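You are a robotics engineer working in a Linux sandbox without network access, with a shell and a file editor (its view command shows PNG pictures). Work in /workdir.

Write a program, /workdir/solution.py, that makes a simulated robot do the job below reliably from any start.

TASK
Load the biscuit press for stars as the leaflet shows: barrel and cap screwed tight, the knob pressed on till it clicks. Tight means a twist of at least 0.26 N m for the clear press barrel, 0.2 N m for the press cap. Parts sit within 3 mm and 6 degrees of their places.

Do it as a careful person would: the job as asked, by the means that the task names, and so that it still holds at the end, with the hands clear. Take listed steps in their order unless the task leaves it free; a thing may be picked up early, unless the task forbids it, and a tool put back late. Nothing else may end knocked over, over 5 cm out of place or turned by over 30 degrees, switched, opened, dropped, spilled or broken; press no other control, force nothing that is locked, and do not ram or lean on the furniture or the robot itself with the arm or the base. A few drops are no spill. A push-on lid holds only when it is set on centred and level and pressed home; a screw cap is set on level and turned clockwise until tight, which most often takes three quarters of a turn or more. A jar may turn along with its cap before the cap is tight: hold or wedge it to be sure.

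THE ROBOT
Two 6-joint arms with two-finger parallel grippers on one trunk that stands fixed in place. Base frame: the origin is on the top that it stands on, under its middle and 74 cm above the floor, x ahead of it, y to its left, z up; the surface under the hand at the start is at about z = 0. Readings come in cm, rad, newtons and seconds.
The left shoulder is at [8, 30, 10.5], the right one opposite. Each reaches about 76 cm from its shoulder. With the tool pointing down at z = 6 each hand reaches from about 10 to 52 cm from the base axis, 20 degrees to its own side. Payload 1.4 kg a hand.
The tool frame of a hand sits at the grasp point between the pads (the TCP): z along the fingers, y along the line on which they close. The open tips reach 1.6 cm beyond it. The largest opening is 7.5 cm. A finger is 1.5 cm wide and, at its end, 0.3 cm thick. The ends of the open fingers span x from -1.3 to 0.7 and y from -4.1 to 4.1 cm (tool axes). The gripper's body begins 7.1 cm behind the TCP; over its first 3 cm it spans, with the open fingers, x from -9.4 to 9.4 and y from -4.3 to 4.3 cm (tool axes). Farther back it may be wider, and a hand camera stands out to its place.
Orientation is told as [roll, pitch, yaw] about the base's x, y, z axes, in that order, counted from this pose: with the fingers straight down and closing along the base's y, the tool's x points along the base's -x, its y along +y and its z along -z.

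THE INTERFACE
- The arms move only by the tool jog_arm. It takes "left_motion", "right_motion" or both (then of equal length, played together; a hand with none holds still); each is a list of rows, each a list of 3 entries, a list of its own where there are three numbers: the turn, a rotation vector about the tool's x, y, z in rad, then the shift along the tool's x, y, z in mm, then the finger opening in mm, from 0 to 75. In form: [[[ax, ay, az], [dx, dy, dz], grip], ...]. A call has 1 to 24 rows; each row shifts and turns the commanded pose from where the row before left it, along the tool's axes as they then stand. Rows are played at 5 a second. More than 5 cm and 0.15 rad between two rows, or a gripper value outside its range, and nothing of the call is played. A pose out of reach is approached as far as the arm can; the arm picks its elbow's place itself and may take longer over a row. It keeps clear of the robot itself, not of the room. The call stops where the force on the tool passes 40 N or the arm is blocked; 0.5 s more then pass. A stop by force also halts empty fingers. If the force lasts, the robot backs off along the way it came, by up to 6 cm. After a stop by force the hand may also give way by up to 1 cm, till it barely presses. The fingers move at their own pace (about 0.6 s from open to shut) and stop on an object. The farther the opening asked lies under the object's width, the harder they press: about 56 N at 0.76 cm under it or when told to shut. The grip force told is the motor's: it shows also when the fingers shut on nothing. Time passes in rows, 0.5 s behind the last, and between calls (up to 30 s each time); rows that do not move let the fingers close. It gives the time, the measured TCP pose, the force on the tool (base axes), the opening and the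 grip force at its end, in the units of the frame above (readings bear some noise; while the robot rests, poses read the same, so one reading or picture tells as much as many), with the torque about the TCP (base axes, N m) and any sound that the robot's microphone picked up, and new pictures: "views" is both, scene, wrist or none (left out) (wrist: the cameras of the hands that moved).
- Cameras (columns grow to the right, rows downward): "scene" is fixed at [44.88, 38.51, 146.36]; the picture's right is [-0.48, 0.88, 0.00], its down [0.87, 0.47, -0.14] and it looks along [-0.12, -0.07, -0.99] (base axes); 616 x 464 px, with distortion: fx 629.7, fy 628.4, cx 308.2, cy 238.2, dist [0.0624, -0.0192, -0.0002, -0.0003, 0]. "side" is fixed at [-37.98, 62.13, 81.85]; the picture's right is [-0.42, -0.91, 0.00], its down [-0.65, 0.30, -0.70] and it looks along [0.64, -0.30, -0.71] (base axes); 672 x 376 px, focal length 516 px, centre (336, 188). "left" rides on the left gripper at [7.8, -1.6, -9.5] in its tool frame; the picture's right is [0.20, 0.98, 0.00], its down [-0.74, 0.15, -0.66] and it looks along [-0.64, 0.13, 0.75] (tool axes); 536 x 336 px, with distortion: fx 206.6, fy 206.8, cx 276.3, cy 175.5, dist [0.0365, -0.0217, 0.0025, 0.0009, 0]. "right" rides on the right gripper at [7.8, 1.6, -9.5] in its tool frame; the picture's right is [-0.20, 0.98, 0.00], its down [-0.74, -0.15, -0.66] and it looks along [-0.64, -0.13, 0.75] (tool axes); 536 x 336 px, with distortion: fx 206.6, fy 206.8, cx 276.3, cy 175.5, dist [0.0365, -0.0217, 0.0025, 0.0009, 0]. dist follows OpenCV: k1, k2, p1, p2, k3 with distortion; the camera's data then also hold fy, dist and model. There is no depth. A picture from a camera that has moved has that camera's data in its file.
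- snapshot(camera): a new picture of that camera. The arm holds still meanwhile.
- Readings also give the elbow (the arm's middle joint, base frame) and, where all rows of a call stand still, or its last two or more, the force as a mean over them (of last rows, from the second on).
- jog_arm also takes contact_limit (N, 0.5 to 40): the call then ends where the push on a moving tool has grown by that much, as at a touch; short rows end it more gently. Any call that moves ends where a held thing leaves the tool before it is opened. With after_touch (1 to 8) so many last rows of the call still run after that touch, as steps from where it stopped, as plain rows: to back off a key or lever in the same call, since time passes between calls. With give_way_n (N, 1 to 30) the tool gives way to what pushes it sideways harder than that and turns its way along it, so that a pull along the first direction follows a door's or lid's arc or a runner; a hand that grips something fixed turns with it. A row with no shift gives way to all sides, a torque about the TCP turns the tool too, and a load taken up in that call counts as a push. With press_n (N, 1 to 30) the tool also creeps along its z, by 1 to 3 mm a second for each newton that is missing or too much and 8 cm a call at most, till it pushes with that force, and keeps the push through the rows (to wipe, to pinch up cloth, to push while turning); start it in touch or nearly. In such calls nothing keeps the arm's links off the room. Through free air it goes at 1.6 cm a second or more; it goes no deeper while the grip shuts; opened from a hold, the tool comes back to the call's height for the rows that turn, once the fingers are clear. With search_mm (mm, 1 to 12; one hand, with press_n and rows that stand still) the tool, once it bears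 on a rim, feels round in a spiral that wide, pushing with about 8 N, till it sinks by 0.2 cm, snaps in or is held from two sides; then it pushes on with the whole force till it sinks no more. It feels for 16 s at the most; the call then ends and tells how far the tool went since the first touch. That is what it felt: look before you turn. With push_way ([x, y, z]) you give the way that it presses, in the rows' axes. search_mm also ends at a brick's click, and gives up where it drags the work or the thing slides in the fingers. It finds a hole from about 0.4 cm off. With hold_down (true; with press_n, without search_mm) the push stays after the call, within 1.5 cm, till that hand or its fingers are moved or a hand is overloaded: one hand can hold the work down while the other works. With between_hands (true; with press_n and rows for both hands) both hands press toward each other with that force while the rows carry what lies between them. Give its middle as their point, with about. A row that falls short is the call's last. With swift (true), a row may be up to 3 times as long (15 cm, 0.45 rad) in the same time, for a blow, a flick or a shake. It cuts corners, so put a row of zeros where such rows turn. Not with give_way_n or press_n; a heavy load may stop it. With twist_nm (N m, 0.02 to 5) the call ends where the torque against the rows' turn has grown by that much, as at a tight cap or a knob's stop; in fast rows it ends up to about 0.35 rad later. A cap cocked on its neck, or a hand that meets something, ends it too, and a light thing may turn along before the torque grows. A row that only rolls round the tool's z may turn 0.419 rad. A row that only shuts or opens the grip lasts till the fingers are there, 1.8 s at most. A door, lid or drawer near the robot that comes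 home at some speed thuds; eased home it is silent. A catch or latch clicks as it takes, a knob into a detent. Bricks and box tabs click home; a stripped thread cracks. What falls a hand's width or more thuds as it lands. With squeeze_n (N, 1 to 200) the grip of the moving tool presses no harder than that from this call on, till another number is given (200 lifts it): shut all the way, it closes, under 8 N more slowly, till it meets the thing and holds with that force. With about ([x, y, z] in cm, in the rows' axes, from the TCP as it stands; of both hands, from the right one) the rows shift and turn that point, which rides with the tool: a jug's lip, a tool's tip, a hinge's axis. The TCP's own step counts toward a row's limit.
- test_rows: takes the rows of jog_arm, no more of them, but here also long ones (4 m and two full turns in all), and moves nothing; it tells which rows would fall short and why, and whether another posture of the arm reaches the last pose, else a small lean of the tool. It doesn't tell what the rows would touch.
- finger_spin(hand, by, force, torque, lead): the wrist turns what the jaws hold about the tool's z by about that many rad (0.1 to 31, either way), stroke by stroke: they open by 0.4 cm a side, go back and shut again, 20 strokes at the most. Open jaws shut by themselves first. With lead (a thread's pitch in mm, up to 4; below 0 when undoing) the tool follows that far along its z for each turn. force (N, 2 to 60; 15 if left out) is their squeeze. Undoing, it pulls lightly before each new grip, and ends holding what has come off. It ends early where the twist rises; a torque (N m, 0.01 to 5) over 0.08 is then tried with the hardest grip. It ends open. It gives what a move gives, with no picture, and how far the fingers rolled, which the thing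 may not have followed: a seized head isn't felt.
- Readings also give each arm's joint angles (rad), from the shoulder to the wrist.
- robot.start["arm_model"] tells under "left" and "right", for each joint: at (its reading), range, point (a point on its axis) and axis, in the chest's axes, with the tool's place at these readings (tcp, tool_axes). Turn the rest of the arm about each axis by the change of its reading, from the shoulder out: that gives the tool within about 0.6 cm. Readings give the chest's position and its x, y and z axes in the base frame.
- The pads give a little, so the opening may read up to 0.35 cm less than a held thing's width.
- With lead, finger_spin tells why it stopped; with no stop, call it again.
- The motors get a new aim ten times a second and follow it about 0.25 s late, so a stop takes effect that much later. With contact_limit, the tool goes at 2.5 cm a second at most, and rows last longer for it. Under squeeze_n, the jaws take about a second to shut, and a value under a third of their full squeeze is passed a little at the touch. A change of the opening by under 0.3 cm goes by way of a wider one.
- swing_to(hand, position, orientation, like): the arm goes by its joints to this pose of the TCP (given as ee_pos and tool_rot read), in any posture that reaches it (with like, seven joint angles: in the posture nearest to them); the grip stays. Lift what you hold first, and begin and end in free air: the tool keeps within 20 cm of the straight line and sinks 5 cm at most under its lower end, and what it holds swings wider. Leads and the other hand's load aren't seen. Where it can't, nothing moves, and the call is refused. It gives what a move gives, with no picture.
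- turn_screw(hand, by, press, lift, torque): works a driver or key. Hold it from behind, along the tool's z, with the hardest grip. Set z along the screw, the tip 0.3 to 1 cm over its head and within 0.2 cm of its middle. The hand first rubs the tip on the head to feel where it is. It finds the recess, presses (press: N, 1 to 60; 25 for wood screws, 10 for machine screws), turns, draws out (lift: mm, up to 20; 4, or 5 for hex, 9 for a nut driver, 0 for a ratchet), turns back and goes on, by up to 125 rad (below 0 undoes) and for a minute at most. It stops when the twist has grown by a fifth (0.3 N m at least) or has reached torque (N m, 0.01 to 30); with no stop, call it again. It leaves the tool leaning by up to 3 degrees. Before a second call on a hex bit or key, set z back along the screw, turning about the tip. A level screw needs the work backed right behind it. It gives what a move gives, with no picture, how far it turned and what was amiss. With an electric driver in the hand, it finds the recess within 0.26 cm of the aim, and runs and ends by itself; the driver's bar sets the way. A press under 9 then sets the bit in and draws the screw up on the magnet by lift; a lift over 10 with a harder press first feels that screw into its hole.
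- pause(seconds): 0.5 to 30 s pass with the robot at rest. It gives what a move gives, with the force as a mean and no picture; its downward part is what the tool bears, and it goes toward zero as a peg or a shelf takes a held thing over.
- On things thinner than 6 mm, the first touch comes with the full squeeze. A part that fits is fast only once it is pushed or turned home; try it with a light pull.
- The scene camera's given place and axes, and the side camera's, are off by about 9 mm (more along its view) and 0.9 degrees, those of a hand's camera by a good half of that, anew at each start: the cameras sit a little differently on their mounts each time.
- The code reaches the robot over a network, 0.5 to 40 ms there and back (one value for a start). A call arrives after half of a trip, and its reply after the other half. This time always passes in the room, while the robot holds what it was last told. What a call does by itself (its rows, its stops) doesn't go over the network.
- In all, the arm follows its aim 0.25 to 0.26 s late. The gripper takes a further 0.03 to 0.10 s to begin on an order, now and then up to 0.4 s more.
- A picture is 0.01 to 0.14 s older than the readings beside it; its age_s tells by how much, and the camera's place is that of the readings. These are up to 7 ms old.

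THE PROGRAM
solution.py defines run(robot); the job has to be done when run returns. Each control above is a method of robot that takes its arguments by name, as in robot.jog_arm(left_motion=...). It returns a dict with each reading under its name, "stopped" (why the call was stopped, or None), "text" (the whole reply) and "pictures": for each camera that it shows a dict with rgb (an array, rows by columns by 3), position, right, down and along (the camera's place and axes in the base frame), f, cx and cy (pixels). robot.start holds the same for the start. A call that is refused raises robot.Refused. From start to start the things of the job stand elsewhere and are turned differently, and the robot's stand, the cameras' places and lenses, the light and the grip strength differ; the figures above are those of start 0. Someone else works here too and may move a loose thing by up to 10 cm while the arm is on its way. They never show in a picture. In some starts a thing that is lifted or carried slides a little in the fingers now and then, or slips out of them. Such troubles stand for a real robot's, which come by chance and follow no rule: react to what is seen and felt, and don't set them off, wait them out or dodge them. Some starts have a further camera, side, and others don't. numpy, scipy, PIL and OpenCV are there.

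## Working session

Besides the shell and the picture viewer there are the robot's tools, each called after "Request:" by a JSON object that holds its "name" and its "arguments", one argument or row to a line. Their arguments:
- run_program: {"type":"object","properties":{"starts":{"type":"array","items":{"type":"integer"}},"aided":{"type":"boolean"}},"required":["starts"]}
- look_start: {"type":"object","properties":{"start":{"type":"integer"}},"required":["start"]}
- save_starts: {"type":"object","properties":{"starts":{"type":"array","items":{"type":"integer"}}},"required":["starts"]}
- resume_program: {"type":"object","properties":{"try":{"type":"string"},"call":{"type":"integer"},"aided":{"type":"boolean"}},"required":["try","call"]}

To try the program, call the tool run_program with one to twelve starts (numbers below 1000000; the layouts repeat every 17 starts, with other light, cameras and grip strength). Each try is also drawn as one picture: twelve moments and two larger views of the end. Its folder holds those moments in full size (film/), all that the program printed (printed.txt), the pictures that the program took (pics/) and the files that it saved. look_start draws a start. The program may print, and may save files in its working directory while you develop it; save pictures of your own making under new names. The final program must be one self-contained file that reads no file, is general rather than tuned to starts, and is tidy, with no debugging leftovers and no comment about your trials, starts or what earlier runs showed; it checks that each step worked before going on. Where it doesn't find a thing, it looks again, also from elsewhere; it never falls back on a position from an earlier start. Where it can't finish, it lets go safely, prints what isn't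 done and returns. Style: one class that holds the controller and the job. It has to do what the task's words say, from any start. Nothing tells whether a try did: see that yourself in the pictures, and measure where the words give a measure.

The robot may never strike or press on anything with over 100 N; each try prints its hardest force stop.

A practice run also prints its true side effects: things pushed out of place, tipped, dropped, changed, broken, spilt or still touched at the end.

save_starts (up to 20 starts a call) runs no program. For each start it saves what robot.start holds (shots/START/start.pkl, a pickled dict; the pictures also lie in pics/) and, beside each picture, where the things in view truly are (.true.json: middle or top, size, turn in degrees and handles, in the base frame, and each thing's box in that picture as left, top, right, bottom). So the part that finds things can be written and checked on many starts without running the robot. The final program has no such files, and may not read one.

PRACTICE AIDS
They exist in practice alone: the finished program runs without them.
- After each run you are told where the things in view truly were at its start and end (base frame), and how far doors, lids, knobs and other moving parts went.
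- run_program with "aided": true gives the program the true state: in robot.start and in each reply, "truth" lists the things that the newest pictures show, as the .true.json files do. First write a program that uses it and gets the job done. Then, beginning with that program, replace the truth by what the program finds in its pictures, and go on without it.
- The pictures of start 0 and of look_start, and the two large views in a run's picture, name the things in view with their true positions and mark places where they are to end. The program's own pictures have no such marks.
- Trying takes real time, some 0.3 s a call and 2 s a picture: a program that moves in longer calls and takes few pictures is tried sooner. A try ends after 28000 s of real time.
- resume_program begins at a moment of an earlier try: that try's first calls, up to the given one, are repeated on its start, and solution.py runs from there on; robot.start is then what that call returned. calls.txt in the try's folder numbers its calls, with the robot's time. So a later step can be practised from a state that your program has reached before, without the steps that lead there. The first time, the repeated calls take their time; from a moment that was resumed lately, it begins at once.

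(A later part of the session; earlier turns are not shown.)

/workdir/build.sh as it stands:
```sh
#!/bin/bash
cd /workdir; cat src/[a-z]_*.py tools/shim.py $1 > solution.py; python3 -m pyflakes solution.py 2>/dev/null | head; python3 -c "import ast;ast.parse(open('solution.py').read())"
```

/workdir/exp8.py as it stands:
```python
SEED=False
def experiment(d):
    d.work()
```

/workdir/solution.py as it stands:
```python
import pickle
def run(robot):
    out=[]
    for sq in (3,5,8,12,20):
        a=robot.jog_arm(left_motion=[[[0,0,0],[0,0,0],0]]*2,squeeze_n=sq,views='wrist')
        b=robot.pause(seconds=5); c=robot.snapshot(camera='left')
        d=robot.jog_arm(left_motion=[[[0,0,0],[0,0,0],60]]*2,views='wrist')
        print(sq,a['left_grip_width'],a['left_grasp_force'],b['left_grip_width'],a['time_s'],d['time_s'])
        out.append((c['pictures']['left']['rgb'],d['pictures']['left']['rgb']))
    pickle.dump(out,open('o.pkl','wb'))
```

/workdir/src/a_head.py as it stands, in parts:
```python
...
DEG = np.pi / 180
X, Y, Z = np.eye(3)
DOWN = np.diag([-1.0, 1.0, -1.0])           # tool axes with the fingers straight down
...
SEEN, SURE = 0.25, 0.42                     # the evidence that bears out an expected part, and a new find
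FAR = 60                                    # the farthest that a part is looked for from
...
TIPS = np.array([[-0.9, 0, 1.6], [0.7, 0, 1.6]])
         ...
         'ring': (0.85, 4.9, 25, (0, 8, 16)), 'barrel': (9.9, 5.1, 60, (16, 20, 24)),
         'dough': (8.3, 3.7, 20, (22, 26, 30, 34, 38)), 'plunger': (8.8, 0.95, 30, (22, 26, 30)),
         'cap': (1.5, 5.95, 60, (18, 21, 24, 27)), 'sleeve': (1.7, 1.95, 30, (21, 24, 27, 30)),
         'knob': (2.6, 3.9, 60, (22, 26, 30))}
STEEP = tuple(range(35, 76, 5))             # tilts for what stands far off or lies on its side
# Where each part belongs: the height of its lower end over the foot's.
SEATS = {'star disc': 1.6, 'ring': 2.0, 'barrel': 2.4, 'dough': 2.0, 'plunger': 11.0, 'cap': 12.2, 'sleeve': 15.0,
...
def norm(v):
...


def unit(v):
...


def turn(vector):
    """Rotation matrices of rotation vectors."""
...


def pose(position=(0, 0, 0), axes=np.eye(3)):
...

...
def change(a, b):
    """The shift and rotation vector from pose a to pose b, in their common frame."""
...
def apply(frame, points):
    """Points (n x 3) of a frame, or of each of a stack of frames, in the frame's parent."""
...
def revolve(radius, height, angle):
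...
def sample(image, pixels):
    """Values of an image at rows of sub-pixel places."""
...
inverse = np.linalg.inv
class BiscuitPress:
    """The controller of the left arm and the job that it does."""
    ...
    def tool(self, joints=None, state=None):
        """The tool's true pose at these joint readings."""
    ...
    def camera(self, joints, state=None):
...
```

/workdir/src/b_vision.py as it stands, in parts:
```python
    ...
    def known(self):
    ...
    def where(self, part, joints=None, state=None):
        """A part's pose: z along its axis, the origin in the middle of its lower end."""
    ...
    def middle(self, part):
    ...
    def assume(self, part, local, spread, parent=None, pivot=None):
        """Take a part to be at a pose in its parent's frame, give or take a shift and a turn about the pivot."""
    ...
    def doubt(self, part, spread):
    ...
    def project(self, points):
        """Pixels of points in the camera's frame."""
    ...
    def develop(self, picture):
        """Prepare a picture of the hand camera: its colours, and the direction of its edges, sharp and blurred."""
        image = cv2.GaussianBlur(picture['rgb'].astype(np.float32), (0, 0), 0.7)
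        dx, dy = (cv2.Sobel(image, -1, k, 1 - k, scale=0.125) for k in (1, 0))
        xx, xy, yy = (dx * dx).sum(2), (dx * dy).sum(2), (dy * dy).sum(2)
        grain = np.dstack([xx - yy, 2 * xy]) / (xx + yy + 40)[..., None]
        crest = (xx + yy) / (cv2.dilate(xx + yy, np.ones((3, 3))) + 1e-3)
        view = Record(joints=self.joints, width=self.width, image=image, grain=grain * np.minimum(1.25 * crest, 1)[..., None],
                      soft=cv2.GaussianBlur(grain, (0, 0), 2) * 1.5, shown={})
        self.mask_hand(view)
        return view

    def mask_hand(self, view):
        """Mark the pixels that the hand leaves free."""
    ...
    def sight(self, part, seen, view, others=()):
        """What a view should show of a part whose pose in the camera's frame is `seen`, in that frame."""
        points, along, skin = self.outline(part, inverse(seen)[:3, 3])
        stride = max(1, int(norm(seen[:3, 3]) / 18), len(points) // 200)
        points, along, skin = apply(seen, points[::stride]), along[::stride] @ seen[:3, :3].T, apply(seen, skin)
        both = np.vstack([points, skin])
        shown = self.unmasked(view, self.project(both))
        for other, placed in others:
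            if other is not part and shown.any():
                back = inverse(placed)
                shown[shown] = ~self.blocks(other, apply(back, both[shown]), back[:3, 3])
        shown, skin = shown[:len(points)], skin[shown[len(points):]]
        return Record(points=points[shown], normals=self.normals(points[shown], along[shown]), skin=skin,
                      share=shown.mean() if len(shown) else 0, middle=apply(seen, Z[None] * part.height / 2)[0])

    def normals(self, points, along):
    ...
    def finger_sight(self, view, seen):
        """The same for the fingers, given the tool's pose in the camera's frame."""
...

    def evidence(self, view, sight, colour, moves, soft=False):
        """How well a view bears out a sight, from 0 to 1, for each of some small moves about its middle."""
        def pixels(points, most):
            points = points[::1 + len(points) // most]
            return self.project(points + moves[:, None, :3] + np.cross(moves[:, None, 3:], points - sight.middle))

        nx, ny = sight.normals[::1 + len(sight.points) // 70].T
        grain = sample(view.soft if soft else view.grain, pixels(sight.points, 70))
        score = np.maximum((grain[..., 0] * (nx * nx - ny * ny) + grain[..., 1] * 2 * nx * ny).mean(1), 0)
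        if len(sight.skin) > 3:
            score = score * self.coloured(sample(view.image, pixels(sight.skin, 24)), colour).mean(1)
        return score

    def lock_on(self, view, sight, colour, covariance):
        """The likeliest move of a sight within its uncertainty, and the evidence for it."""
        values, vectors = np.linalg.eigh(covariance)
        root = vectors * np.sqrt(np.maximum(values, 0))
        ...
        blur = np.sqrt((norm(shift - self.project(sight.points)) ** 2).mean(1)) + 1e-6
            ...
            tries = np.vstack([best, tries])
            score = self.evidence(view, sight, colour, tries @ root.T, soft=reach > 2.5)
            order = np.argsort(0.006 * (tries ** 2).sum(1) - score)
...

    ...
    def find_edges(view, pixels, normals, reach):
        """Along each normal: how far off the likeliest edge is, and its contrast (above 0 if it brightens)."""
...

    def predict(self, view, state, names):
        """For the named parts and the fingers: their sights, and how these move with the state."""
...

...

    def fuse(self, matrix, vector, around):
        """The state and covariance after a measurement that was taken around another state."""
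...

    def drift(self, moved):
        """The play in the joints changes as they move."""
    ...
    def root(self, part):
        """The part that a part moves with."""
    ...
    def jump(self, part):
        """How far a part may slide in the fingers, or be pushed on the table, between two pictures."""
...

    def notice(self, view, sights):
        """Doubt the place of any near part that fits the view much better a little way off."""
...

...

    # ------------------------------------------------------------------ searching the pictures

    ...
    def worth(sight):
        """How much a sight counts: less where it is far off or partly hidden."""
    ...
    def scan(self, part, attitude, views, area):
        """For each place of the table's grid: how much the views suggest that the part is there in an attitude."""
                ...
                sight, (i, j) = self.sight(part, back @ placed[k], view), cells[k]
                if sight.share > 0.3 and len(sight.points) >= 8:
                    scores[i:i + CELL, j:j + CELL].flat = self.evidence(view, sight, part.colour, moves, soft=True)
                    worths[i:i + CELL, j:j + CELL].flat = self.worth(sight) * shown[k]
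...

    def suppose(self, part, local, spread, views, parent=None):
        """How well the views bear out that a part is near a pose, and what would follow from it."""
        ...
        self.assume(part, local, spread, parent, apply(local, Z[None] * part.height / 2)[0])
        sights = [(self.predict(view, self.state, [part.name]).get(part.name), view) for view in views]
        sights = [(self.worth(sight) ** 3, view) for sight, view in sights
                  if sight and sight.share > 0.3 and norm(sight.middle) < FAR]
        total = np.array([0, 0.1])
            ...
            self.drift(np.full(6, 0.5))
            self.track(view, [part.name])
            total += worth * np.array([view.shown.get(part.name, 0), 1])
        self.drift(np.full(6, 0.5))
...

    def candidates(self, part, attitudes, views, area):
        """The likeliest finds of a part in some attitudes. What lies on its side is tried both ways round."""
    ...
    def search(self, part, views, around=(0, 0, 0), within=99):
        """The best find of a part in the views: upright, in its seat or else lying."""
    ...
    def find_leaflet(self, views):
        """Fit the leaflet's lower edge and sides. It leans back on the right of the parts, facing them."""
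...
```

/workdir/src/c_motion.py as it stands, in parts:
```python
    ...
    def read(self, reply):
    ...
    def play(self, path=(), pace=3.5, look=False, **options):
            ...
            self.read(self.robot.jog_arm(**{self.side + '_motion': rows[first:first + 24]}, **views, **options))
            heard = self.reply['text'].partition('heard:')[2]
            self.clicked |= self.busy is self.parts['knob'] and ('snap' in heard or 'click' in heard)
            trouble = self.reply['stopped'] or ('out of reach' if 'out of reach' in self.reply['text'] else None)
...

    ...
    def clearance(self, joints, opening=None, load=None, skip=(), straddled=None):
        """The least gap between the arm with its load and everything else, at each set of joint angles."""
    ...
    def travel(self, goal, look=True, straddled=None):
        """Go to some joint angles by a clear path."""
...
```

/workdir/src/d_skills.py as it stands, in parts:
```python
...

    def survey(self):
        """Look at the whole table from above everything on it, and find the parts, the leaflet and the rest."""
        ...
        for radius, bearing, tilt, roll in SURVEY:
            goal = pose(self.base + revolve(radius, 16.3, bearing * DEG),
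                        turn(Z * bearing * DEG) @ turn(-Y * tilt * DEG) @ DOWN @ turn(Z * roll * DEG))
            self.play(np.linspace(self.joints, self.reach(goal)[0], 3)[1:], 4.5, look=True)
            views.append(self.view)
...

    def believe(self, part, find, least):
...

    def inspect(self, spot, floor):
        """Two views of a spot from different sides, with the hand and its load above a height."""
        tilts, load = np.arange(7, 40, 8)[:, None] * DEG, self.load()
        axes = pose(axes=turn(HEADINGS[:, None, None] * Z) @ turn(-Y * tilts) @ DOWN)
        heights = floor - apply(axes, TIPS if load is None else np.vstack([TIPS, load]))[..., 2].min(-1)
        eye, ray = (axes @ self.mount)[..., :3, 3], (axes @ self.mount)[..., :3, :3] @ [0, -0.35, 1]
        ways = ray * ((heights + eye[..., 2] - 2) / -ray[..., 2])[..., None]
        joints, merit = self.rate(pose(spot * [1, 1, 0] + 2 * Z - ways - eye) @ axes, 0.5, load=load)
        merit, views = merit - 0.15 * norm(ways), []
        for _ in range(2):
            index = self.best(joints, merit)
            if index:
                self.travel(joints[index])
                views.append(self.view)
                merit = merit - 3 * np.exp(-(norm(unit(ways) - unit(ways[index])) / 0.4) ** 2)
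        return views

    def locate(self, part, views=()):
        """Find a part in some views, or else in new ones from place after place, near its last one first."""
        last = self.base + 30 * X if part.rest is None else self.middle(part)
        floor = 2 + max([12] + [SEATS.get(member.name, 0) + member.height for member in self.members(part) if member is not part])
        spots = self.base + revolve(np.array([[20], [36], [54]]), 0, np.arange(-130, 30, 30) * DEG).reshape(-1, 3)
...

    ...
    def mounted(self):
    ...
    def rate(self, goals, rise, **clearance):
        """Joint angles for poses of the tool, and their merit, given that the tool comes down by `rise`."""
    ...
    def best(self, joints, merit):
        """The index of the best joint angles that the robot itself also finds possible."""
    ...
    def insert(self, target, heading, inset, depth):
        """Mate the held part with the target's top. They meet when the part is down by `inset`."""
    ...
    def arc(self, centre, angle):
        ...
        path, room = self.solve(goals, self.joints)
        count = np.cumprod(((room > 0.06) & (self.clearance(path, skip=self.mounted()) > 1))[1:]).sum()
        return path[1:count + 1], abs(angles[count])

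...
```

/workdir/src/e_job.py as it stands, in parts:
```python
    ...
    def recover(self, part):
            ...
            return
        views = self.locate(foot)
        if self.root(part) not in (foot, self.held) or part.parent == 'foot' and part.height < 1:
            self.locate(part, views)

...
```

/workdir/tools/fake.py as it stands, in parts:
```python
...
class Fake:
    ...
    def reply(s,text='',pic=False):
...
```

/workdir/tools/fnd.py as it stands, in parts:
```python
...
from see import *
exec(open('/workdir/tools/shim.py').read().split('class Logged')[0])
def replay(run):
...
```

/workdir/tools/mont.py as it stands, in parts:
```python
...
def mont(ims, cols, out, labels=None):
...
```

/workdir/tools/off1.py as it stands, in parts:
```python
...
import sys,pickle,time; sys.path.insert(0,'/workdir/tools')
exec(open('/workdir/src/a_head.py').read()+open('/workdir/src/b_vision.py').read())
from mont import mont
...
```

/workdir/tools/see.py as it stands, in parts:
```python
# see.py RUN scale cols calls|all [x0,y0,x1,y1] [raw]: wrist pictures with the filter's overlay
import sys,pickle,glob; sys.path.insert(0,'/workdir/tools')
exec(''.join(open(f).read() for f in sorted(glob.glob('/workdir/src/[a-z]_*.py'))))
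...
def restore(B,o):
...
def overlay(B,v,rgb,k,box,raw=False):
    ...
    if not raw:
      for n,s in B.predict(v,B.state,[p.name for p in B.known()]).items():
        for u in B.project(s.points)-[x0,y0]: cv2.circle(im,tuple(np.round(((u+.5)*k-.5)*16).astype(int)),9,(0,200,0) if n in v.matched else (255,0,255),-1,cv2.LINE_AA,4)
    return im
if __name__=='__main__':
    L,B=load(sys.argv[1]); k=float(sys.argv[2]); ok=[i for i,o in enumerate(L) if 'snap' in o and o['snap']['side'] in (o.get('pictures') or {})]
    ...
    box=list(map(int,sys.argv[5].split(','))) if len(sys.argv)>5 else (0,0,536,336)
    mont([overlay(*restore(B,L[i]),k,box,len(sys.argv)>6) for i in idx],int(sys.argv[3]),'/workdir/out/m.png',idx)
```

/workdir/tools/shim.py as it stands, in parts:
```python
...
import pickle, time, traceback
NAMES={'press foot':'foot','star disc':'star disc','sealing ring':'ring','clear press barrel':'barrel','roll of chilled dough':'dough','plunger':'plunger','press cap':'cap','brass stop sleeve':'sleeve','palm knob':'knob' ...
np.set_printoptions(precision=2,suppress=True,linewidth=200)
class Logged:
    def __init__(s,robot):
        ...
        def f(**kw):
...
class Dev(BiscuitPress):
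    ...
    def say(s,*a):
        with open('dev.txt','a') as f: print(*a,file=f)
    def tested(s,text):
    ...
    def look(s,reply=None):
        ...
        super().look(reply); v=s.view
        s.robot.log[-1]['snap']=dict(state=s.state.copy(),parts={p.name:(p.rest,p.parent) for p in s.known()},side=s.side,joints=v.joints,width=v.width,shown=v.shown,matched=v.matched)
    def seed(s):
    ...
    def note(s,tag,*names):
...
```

```bash
cd /workdir; cp -r src /tmp/src_v1; python3 - <<'EOT'
import re
p='src/b_vision.py'; s=open(p).read()
def cut(s,a,b,new):
    i=s.index(a); j=s.index(b,i); return s[:i]+new+s[j:]
s=s.replace("""        return Record(points=points[shown], normals=self.normals(points[shown], along[shown]), skin=skin,
                      share=shown.mean() if len(shown) else 0, middle=apply(seen, Z[None] * part.height / 2)[0])""",
"""        return Record(points=points[shown], normals=self.normals(points[shown], along[shown]), skin=skin, colour=part.colour,
                      share=shown.mean() if shown.sum() >= 8 else 0, middle=apply(seen, Z[None] * part.height / 2)[0])""")
s=s.replace("def evidence(self, view, sight, colour, moves, soft=False):","def evidence(self, view, sight, moves, soft=False):")
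s=s.replace("pixels(sight.skin, 24)), colour)","pixels(sight.skin, 24)), sight.colour)")
s=s.replace("def lock_on(self, view, sight, colour, covariance):","def lock_on(self, view, sight, covariance):")
s=s.replace("values, vectors = np.linalg.eigh(covariance)","values, vectors = np.linalg.eigh(covariance + np.diag([0.04] * 3 + [0] * 3) ** 2)")
s=s.replace("self.evidence(view, sight, colour, tries @ root.T","self.evidence(view, sight, tries @ root.T")
s=s.replace("self.evidence(view, sight, part.colour, moves","self.evidence(view, sight, moves")
s=s.replace("if sight.share > 0.3 and len(sight.points) >= 8:","if sight.share > 0.3:")
s=cut(s,"    def predict(","    def fuse(",'''    def predict(self, view, state, name):
        """The sight of a part, or of the fingers, and how it moves with the state."""
        states = state + 1e-5 * np.eye(len(state) + 1, len(state), -1)
        back, part = inverse(self.camera(view.joints, states)), self.parts.get(name)
        if part:
            seen = back @ self.where(part, view.joints, states)
            others = [(other, back[0] @ self.where(other, view.joints, state)) for other in self.known()]
            squeezed = view.width / (2 * part.radius) if part is self.held and name == 'dough' else 1
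            sight = self.sight(part, seen[0] * [1, squeezed, 1, 1], view, others)
        else:
            seen = back @ self.tool(view.joints, states)
            sight = self.finger_sight(view, seen[0])
        seen = seen @ pose(apply(inverse(seen[0]), sight.middle[None])[0])
        sight.rates = change(seen[0], seen[1:]).T / 1e-5
        return sight

    def measure(self, view, sight, reach, move):
        """The information matrix and vector that the edges near a moved sight give about a change of the state."""
        arms = sight.points - sight.middle
        points = sight.points + move[:3] + np.cross(move[3:], arms)
        pixels = self.project(points)
        offset, contrast = self.find_edges(view, pixels, sight.normals, reach)
        pull = np.stack([((self.project(points + 1e-3 * e) - pixels) * sight.normals).sum(1) for e in (X, Y, Z)], 1) / 1e-3
        rows = np.c_[pull, np.cross(arms, pull), np.sign(contrast)]     # the last column: bright sides bloom
        weight = contrast ** 2 / (contrast ** 2 + 150) / (1 + (offset / (0.4 * reach)) ** 2) / 0.7 ** 2
        weight *= min(1, 120 / (weight.sum() + 1e-9))
        h, g = rows.T @ (rows * weight[:, None]), rows.T @ (weight * (offset + rows[:, :6] @ move))
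        bloom = h[:6, 6] / (h[6, 6] + 1 / 0.25 ** 2)
        return sight.rates.T @ (h[:6, :6] - np.outer(bloom, h[6, :6])) @ sight.rates, sight.rates.T @ (g[:6] - bloom * g[6])

''')
s=cut(s,"    def notice(","    # ------------------------------------------------------------------ searching",'''    def notice(self, view, name):
        """The evidence for a part in view. Its place is doubted if it is near and fits much better a little way off."""
        sight, part = self.predict(view, self.state, name), self.parts.get(name)
        if sight.share < 0.2:
            return None
        usual = sight.rates @ self.covariance @ sight.rates.T
        here = self.lock_on(view, sight, usual)[1]
        if not part or sight.share < 0.3 or norm(sight.middle) > 24 or (part.height < 1 and part.parent == 'foot'):
            return here
        part = self.root(part)
        rates = sight.rates[:, part.slot] * self.jump(part)
        there = self.lock_on(view, sight, usual + rates @ rates.T)[1]
        if there < max(SURE, here + 0.2):
            return here
        self.doubt(part, self.jump(part))
        self.note(f'JUMP {name} {here:.2f} {there:.2f}')
        return there

    def match(self, view, name):
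        """Update the filter by a part, or the fingers, if a view bears it out. Returns the evidence."""
        state, covariance, sight = self.state, self.covariance, self.predict(view, self.state, name)
        move, score = self.lock_on(view, sight, sight.rates @ covariance @ sight.rates.T) if sight.share else (None, 0)
        for reach in (2.5, 2, 1.5):
            if score > SEEN and sight.share:
                state, covariance = self.fuse(*self.measure(view, sight, reach, move), state)
                sight, move = self.predict(view, state, name), np.zeros(6)
        self.state, self.covariance = state, covariance
        return score

    def track(self, view, names):
        """Match all that is in a view. The plainest come first, as each match narrows the search for the next."""
        scores = {name: score for name in names if (score := self.notice(view, name)) is not None}
        view.shown = {name: self.match(view, name) for name in sorted(scores, key=scores.get, reverse=True)}
        self.mask_hand(view)

''')
s=s.replace("""        sights = [(self.predict(view, self.state, [part.name]).get(part.name), view) for view in views]
        sights = [(self.worth(sight) ** 3, view) for sight, view in sights
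                  if sight and sight.share > 0.3 and norm(sight.middle) < FAR]""",
"""        sights = [(self.predict(view, self.state, part.name), view) for view in views]
        sights = [(self.worth(sight) ** 3, view) for sight, view in sights if sight.share > 0.3 and norm(sight.middle) < FAR]""")
s=s.replace("""            self.track(view, [part.name])
            total += worth * np.array([view.shown.get(part.name, 0), 1])""","""            total += worth * np.array([self.match(view, part.name), 1])""")
s=s.replace("soft=cv2.GaussianBlur(grain, (0, 0), 2) * 1.5, shown={})","soft=cv2.GaussianBlur(grain, (0, 0), 2) * 1.5)")
open(p,'w').write(s)

p='src/d_skills.py'; s=open(p).read()
s=s.replace("""            goal = pose(self.base + revolve(radius, 16.3, bearing * DEG),
                        turn(Z * bearing * DEG) @ turn(-Y * tilt * DEG) @ DOWN @ turn(Z * roll * DEG))
""","""            goal = pose(Z * 16.3) @ self.viewpoint(radius, bearing, tilt, roll)
""")
s=s.replace('''    def survey(self):''','''    def viewpoint(self, radius, bearing, tilt, roll):
        """Poses of the tool on the table, by distance and bearing from the arm's base, outward tilt and roll in degrees."""
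        bearing, tilt, roll = (turn(np.multiply.outer(angle, axis * DEG)) for angle, axis in ((bearing, Z), (tilt, -Y), (roll, Z)))
        return pose(self.base, bearing) @ pose(np.multiply.outer(radius, X), tilt @ DOWN @ roll)

    def survey(self):''')
s=cut(s,"    def inspect(","    def locate(",'''    def inspect(self, spot, floor):
        """Two views of a spot from different sides, with the hand and its load above a height."""
        spot, load, free = spot * [1, 1, 0] + 2 * Z, self.load(), np.uint8(self.view.free)
        radius, swing, tilt, roll = np.mgrid[14:52:6, -45:46:15, 7:40:8, -90:91:30].reshape(4, -1)
        goals = self.viewpoint(radius, np.arctan2(*(spot - self.base)[1::-1]) / DEG + swing, tilt, roll)
        goals[:, 2, 3] = floor - apply(goals, TIPS if load is None else np.vstack([TIPS, load]))[..., 2].min(1)
        if self.held:
            cv2.fillConvexPoly(free, cv2.convexHull(np.int32(self.project(apply(inverse(self.mount), load)))), 0)
        seen = apply(inverse(goals @ self.mount), spot[None])[:, 0]
        field = sample(cv2.distanceTransform(free, cv2.DIST_L2, 3), self.project(seen))[:, 0] * seen[:, 2] / self.focal[0]
        joints, merit = self.rate(goals, 0.5, load=load)
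        merit = np.where(field > 3, merit + 0.3 * np.minimum(field, 12) - 0.15 * norm(seen), -np.inf)
        ways, views = unit((goals @ self.mount)[:, :3, 3] - spot), []
        for _ in range(2):
            if index := self.best(joints, merit):
                self.travel(joints[index])
                views.append(self.view)
                merit = merit - 3 * np.exp(-(norm(ways - ways[index]) / 0.4) ** 2)
        return views

''')
s=s.replace("""        count = np.cumprod(((room > 0.06) & (self.clearance(path, skip=self.mounted()) > 1))[1:]).sum()
""","""        gap = self.clearance(path, skip=self.mounted())
        count = np.cumprod((room > np.clip(room[0] - 0.002, 0, 0.06)) & (gap > min(gap[0] - 0.01, 1)))[1:].sum()
""")
open(p,'w').write(s)
p='src/e_job.py'; s=open(p).read()
s=s.replace("views = self.locate(foot)\n","views = self.locate(foot, [self.view])\n")
open(p,'w').write(s)
p='src/a_head.py'; s=open(p).read()
s=s.replace("'dough': (8.3, 3.7, 20,","'dough': (8.3, 3.68, 15,")
s=s.replace("STEEP = tuple(range(35, 76, 5))             # tilts for what stands far off or lies on its side\n","")
open(p,'w').write(s)
p='src/c_motion.py'; s=open(p).read()
s=s.replace("""            heard = self.reply['text'].partition('heard:')[2]
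""","""            heard = str(self.reply.get('heard'))
""")
open(p,'w').write(s)
p='tools/shim.py'; s=open(p).read()
s=s.replace("matched=v.matched)","matched=[n for n,e in v.shown.items() if e>SEEN])")
s=s.replace("print(*a,file=f)","print(*[x.replace('np.float64','') if isinstance(x,str) else x for x in a],file=f)")
open(p,'w').write(s)
p='tools/see.py'; s=open(p).read()
s=s.replace("for n,s in B.predict(v,B.state,[p.name for p in B.known()]).items():","for n,s in [(p.name,B.predict(v,B.state,p.name)) for p in B.known()]:")
open(p,'w').write(s)
EOT
grep -n "heard" -r runs/019*/dev.txt | head -3; python3 - <<'EOT'
import pickle,glob
L=pickle.load(open(glob.glob('/workdir/runs/019*/log.pkl')[0],'rb'))
print([(i,o['heard']) for i,o in enumerate(L) if 'heard' in o]); print([k for k in L[-1]])
EOT
```

```text
78:[233] push 8 1.58 F=[1 -1 4] w=3.79 ['heard: snap'] | knob [31.5 20.9 21.0] t0 y20 d[-0.19 0.16 0.10] t0.5 ev0.73/0.7 | foot [31.6 20.9 1.6] t0 y-63 d[-0.06 0.00 0.00] t0.0 | plun [31.6 20.9 15.9] t0 y31 d[-0.08 0.08 0.15] t1.1 ev0.39/0.1
[(233, 'snap')]
['stopped', 'text', 'time_s', 'left_ee_pos', 'left_tool_rot', 'left_ft_force', 'left_wrist_torque', 'left_grip_width', 'left_grasp_force', 'left_joint angles', 'left_elbow', 'right_ee_pos', 'right_tool_rot', 'right_ft_force', 'right_wrist_torque', 'right_grip_width', 'right_grasp_force', 'right_joint angles', 'right_elbow', "left joints allow a turn about the tool's z of", 'chest position', 'chest axes', 'truth', 'pictures', 'call', 'kw', 'snap']
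```

```bash
cd /workdir; cat > tools/fnd.py <<'EOT'
import sys,pickle,glob,time; sys.path.insert(0,'/workdir/tools')
from see import *
exec(open('/workdir/tools/shim.py').read().split('class Logged')[0])
BiscuitPress.note=lambda *a:None
def replay(run,n=17):
    L,B=load(run); T={}; V=[]
    for o in L[:n]:
        if 'left_joint angles' in o: B.read(o)
        if 'snap' in o and o['snap']['side']=='left': B.look(o); V.append(B.view)
        for t in (o.get('truth') or []) if o.get('pictures') else []: T[NAMES.get(t['name'],t['name'])]=t
    B.surveying=False
    return L,B,T,V
if __name__=='__main__':
  for run in sys.argv[1:]:
    L,B,T,V=replay(run); t0=time.time(); out=run[-7:]
    for n in ('clover disc','ribbon disc','ring','star disc','foot','cap','dough','knob','barrel','sleeve','plunger'):
        p=B.parts[n]; t1=time.time(); f=B.search(p,V); B.believe(p,f,SURE)
        if n=='foot': B.find_leaflet(V)
        out+=f" {n[:3]} {f.score*100:2.0f} {norm(f.place-T[n]['centre']) if f.score else -1:.1f} {time.time()-t1:.0f}s"
    print(out,'max %.2f'%max(norm(B.middle(p)-T[p.name]['centre']) for p in B.known()),round(time.time()-t0),flush=True)
EOT
cat > /tmp/t1.py <<'EOT'
import sys,time; sys.path.insert(0,'/workdir/tools')
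from see import *
np.set_printoptions(precision=2,suppress=True,linewidth=200)
BiscuitPress.note=lambda s,*a:print(a)
for run in sys.argv[1:]:
    L,B=load(run); R=B.other
    idx=[i for i,o in enumerate(L) if 'snap' in o and o['snap']['side']=='right']
    R.look(L[0])
    for i in idx[1:4]: R.read(L[i]); R.look(L[i])
    R.surveying=False
    i=idx[4]
    o=L[i-1]; restore(B,o); placed=B.where(B.parts['foot'])
    R.assume(R.parts['foot'],placed,[0.4,0.4,0.4,DEG,DEG,DEG]); R.assume(R.parts['barrel'],pose(Z*2.4),np.zeros(6),'foot')
    for i in idx[4:7]:
        if 'left_joint angles' in L[i]: R.read(L[i])
        t=time.time(); R.look(L[i]); print(i,R.view.shown,R.middle(R.parts['foot']),time.time()-t)
EOT
python3 /tmp/t1.py runs/022_start2 runs/022_start4 runs/022_start8; cat par.sh; ./par.sh tools/fnd.py runs/022_start*
```

```text
170 {'foot': np.float64(0.5876334959451954), 'barrel': np.float64(0.3256504600188771)} [29.27 18.13 22.53] 0.14937376976013184
171 {'foot': np.float64(0.6246736960925383), 'barrel': np.float64(0.346593075892469)} [29.27 18.17 22.54] 0.10488462448120117
172 {'foot': np.float64(0.5973487564119929), 'barrel': np.float64(0.32984825754711256)} [29.27 18.18 22.54] 0.09110236167907715
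162 {'foot': np.float64(0.6070265030473684), 'barrel': np.float64(0.35436632627931497)} [29.28 17.94 22.41] 0.1586017608642578
163 {'foot': np.float64(0.5666457227854044), 'barrel': np.float64(0.35410265151251397)} [29.23 17.95 22.4 ] 0.11023497581481934
164 {'foot': np.float64(0.5783103035959846), 'barrel': np.float64(0.42175513190055386)} [29.25 17.97 22.42] 0.11576509475708008
165 {'foot': np.float64(0.5290802884277616), 'barrel': np.float64(0.3557483774377751)} [28.99 18.36 22.78] 0.14062142372131348
166 {'foot': np.float64(0.5647257051066863), 'barrel': np.float64(0.2991328022219213)} [28.87 18.34 22.72] 0.10390186309814453
167 {'foot': np.float64(0.5719225060981881), 'barrel': np.float64(0.307853497405975)} [28.85 18.4  22.72] 0.11425471305847168
#!/bin/bash
# par.sh script args... : two at a time
s=$1; shift; printf '%s\n' "$@" | OMP_NUM_THREADS=1 OPENBLAS_NUM_THREADS=1 xargs -P2 -n1 python3 $s 2>&1
_start4 clo 68 0.4 2s rib 62 0.8 2s rin 63 0.3 3s sta 73 0.5 2s foo 68 0.1 6s cap 75 0.2 3s dou 79 0.1 2s kno 65 0.4 2s bar 56 0.2 4s sle 30 25.5 40s plu 54 0.2 3s max 0.67 69
_start8 clo 68 0.7 2s rib 75 1.3 2s rin 66 0.4 3s sta 68 0.7 2s foo 69 0.3 6s cap 65 0.3 3s dou 79 0.3 2s kno 81 0.2 2s bar 60 0.2 5s sle 68 0.2 2s plu 60 0.2 3s max 0.90 32
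_start2 clo 63 0.1 2s rib 72 0.9 2s rin 63 0.3 3s sta 63 0.6 2s foo 65 0.2 6s cap 72 0.1 3s dou 77 0.6 3s kno 55 0.3 2s bar 54 0.2 4s sle 67 0.2 2s plu 28 19.9 75s max 0.62 103
```

```bash
cd /workdir; cat > /tmp/t2.py <<'EOT'
import sys; sys.path.insert(0,'/workdir/tools')
from fnd import *
L,B,T,V=replay(sys.argv[1]); name=sys.argv[2]
for n in ('clover disc','ribbon disc','ring','star disc','foot','cap','dough','knob','barrel','sleeve','plunger'):
    if n==name: continue
    p=B.parts[n]; c=np.array(T[n]['centre']); f=B.suppose(p,pose(c-Z*p.height/2),0.5*STANDING,V); B.believe(p,f,SURE)
p=B.parts[name]; c=np.array(T[name]['centre'])
f=B.suppose(p,pose(c-Z*p.height/2),[.8,.8,.02,0,0,0],V); print(f.score,f.place,c); B.believe(p,f,0)
fs=B.candidates(p,[pose()],V,np.abs(norm(TABLE-B.base)-39)<31); print([(round(f.score,2),f.place.round(1)) for f in fs])
ims=[];lab=[]
for i,v in enumerate(V):
    s=B.predict(v,B.state,name)
    if s.share>0.3:
        B.drift(np.full(6,.5)); e=B.match(v,name); v.matched=[name]*int(e>SEEN); u=B.project(s.middle[None])[0].astype(int); x0,y0=np.clip(u-75,0,[386,186])
        ims.append(overlay(B,v,np.uint8(v.image),2.4,(x0,y0,x0+150,y0+150),len(sys.argv)>3)); lab.append(f'{i} e{e:.2f} w{B.worth(s):.2f}')
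mont(ims,4,'/workdir/out/m.png',lab)
EOT
python3 /tmp/t2.py runs/022_start2 plunger
```

```text
0.37140637417422934 [16.04 17.83  4.99] [16.2 17.6  5. ]
[(np.float64(0.37), array([16. , 17.8,  4.9])), (np.float64(0.17), array([31.2, 16.3,  4.9]))]
```

View /workdir/out/m.png

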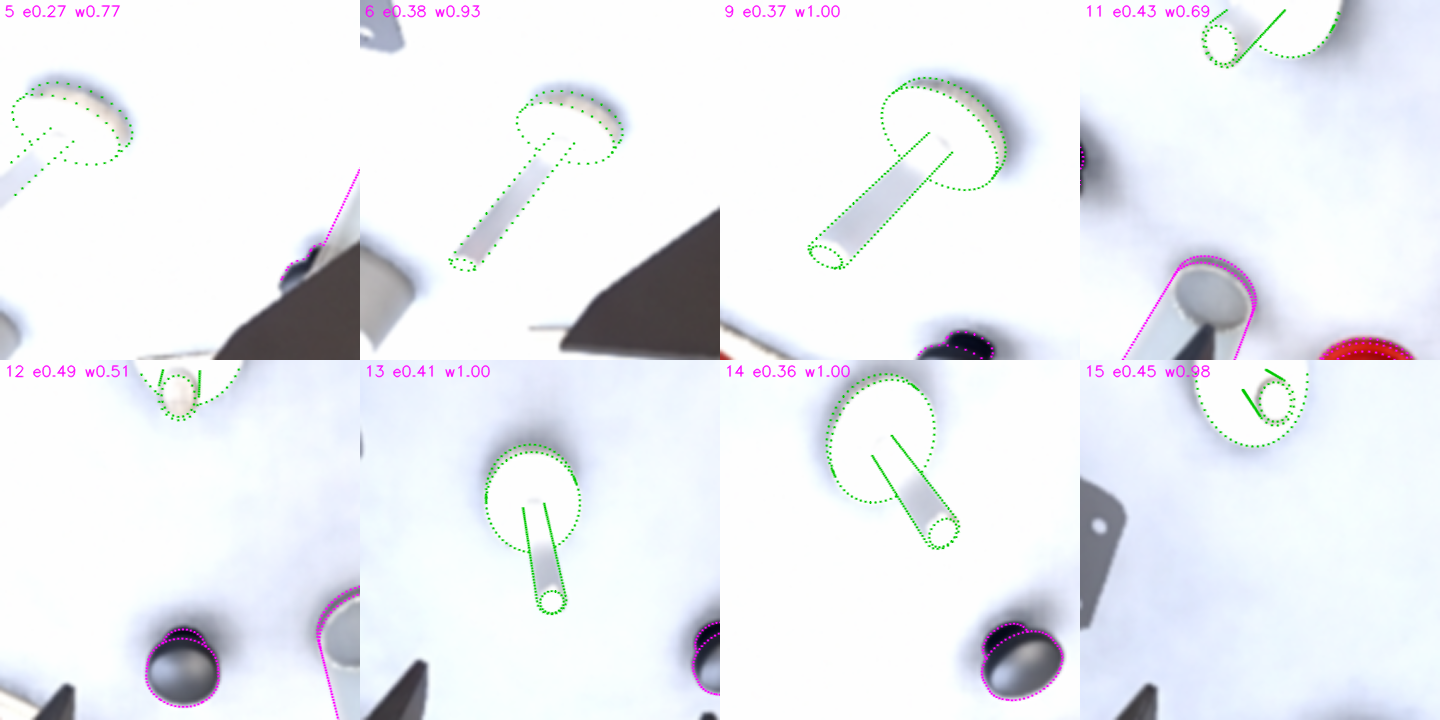

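```bash
cd /workdir; cat > /tmp/t3.py <<'EOT'
import sys; sys.path.insert(0,'/workdir/tools')
from fnd import *
L,B,T,V=replay(sys.argv[1]); name=sys.argv[2]
for n in ('clover disc','ribbon disc','ring','star disc','foot','cap','dough','knob','barrel','sleeve','plunger'):
    if n==name: break
    p=B.parts[n]; f=B.search(p,V); B.believe(p,f,SURE)
    if n=='foot': B.find_leaflet(V); print(B.leaflet[:3,3],T['leaflet'])
p=B.parts[name]
m=B.match
def mm(v,n):
    e=m(v,n); print('   view',[i for i,x in enumerate(V) if x is v],round(e,2),B.middle(B.parts[n])); return e
B.match=mm
area=np.abs(norm(TABLE-B.base)-39)<31
M=B.scan(p,pose(),V,area); i=np.unravel_index(M.argmax(),M.shape); print(M.max(),TABLE[i])
fs=B.candidates(p,[pose()],V,area); print([(round(f.score,2),f.place.round(1)) for f in fs])
EOT
python3 /tmp/t3.py runs/022_start2 plunger
```

```text
[31.89 -0.82  0.  ] {'name': 'leaflet', 'centre': [33.2, -10.0, 13.3], 'size': [42.0, 19.3, 26.5], 'yaw': -170.0, 'tilt': 0, 'foot_top_z': [0.0, 26.5]}
0.7811663448810577 [16.4 18.   0. ]
   view [9] 0.35 [16.04 18.51  4.94]
   view [13] 0.3 [16.09 18.47  4.94]
   view [14] 0.09 [16.09 18.47  4.94]
   view [6] 0.42 [16.19 18.35  4.93]
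   view [11] 0.15 [16.19 18.35  4.93]
[(np.float64(0.26), array([16.2, 18.3,  4.9])), (np.float64(0.0), array([31.6, 16. ,  4.9]))]
```

```bash
cd /workdir; cat >> /tmp/t3.py <<'EOT'
B.match=m
print('state',B.state[:6]/DEG,B.state[18:21],B.state[30:33]); print('sd',np.sqrt(np.diag(B.covariance))[:6]/DEG)
for i in (9,13,14,6,11,15):
  for c in ([16.4,18,0],[16.1,17.7,0]):
    f=B.suppose(p,pose(c),[.8,.8,.02,0,0,0],[V[i]]); print(i,round(f.score,2),f.place,end=' | ')
  print()
for q in B.known(): print(q.name,B.middle(q)-T[q.name]['centre'])
EOT
python3 /tmp/t3.py runs/022_start2 plunger | tail -19
```

```text
[(np.float64(0.26), array([16.2, 18.3,  4.9])), (np.float64(0.0), array([31.6, 16. ,  4.9]))]
state [ 0.64  1.48  0.09 -1.33  0.39  1.21] [-0.14  0.17  0.08] [ 0.02  0.18 -0.06]
sd [0.54 0.22 0.51 0.48 0.1  0.49]
9 0.32 [16.04 18.51  4.94] | 9 0.32 [16.02 18.5   4.94] | 
13 0.37 [16.16 17.68  4.93] | 13 0.37 [16.15 17.64  4.94] | 
14 0.3 [16.15 17.64  4.94] | 14 0.34 [16.13 17.63  4.94] | 
6 0.38 [16.49 18.22  4.93] | 6 0.4 [16.47 18.19  4.93] | 
11 0.34 [16.11 17.63  4.94] | 11 0.36 [16.08 17.62  4.94] | 
15 0.36 [16.19 17.61  4.94] | 15 0.4 [16.18 17.58  4.94] | 
foot [ 0.21 -0.1  -0.02]
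star disc [ 0.31 -0.3  -0.01]
ring [ 0.26 -0.25 -0.04]
barrel [-0.08 -0.21  0.01]
dough [ 0.21 -0.49  0.01]
cap [ 0.2   0.02 -0.02]
sleeve [ 0.17 -0.02 -0.02]
knob [-0.14 -0.27  0.  ]
ribbon disc [ 0.41 -0.47 -0.03]
clover disc [ 0.24 -0.25 -0.  ]/tmp/t3.py:17: RuntimeWarning: invalid value encountered in sqrt
  print('state',B.state[:6]/DEG,B.state[18:21],B.state[30:33]); print('sd',np.sqrt(np.diag(B.covariance))[:6]/DEG)
```

```bash
cd /workdir; python3 - <<'EOT'
p='src/b_vision.py'; s=open(p).read()
s=s.replace("""            total += worth * np.array([self.match(view, part.name), 1])
""","""            score = self.match(view, part.name)
            self.doubt(part, np.multiply(spread, 0.5 * (score < SURE)))
            total += worth * np.array([score, 1])
""")
open(p,'w').write(s)
EOT
python3 /tmp/t3.py runs/022_start2 plunger 2>&1 | head -9; ./build.sh exp8.py
```

```text
/tmp/t3.py:17: RuntimeWarning: invalid value encountered in sqrt
  print('state',B.state[:6]/DEG,B.state[18:21],B.state[30:33]); print('sd',np.sqrt(np.diag(B.covariance))[:6]/DEG)
[31.89 -0.82  0.  ] {'name': 'leaflet', 'centre': [33.2, -10.0, 13.3], 'size': [42.0, 19.3, 26.5], 'yaw': -170.0, 'tilt': 0, 'foot_top_z': [0.0, 26.5]}
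0.7811663448810577 [16.4 18.   0. ]
   view [9] 0.35 [16.04 18.51  4.94]
   view [13] 0.39 [16.17 17.61  4.94]
   view [14] 0.37 [16.18 17.55  4.94]
   view [6] 0.45 [16.49 18.15  4.94]
   view [11] 0.14 [16.49 18.15  4.94]
```

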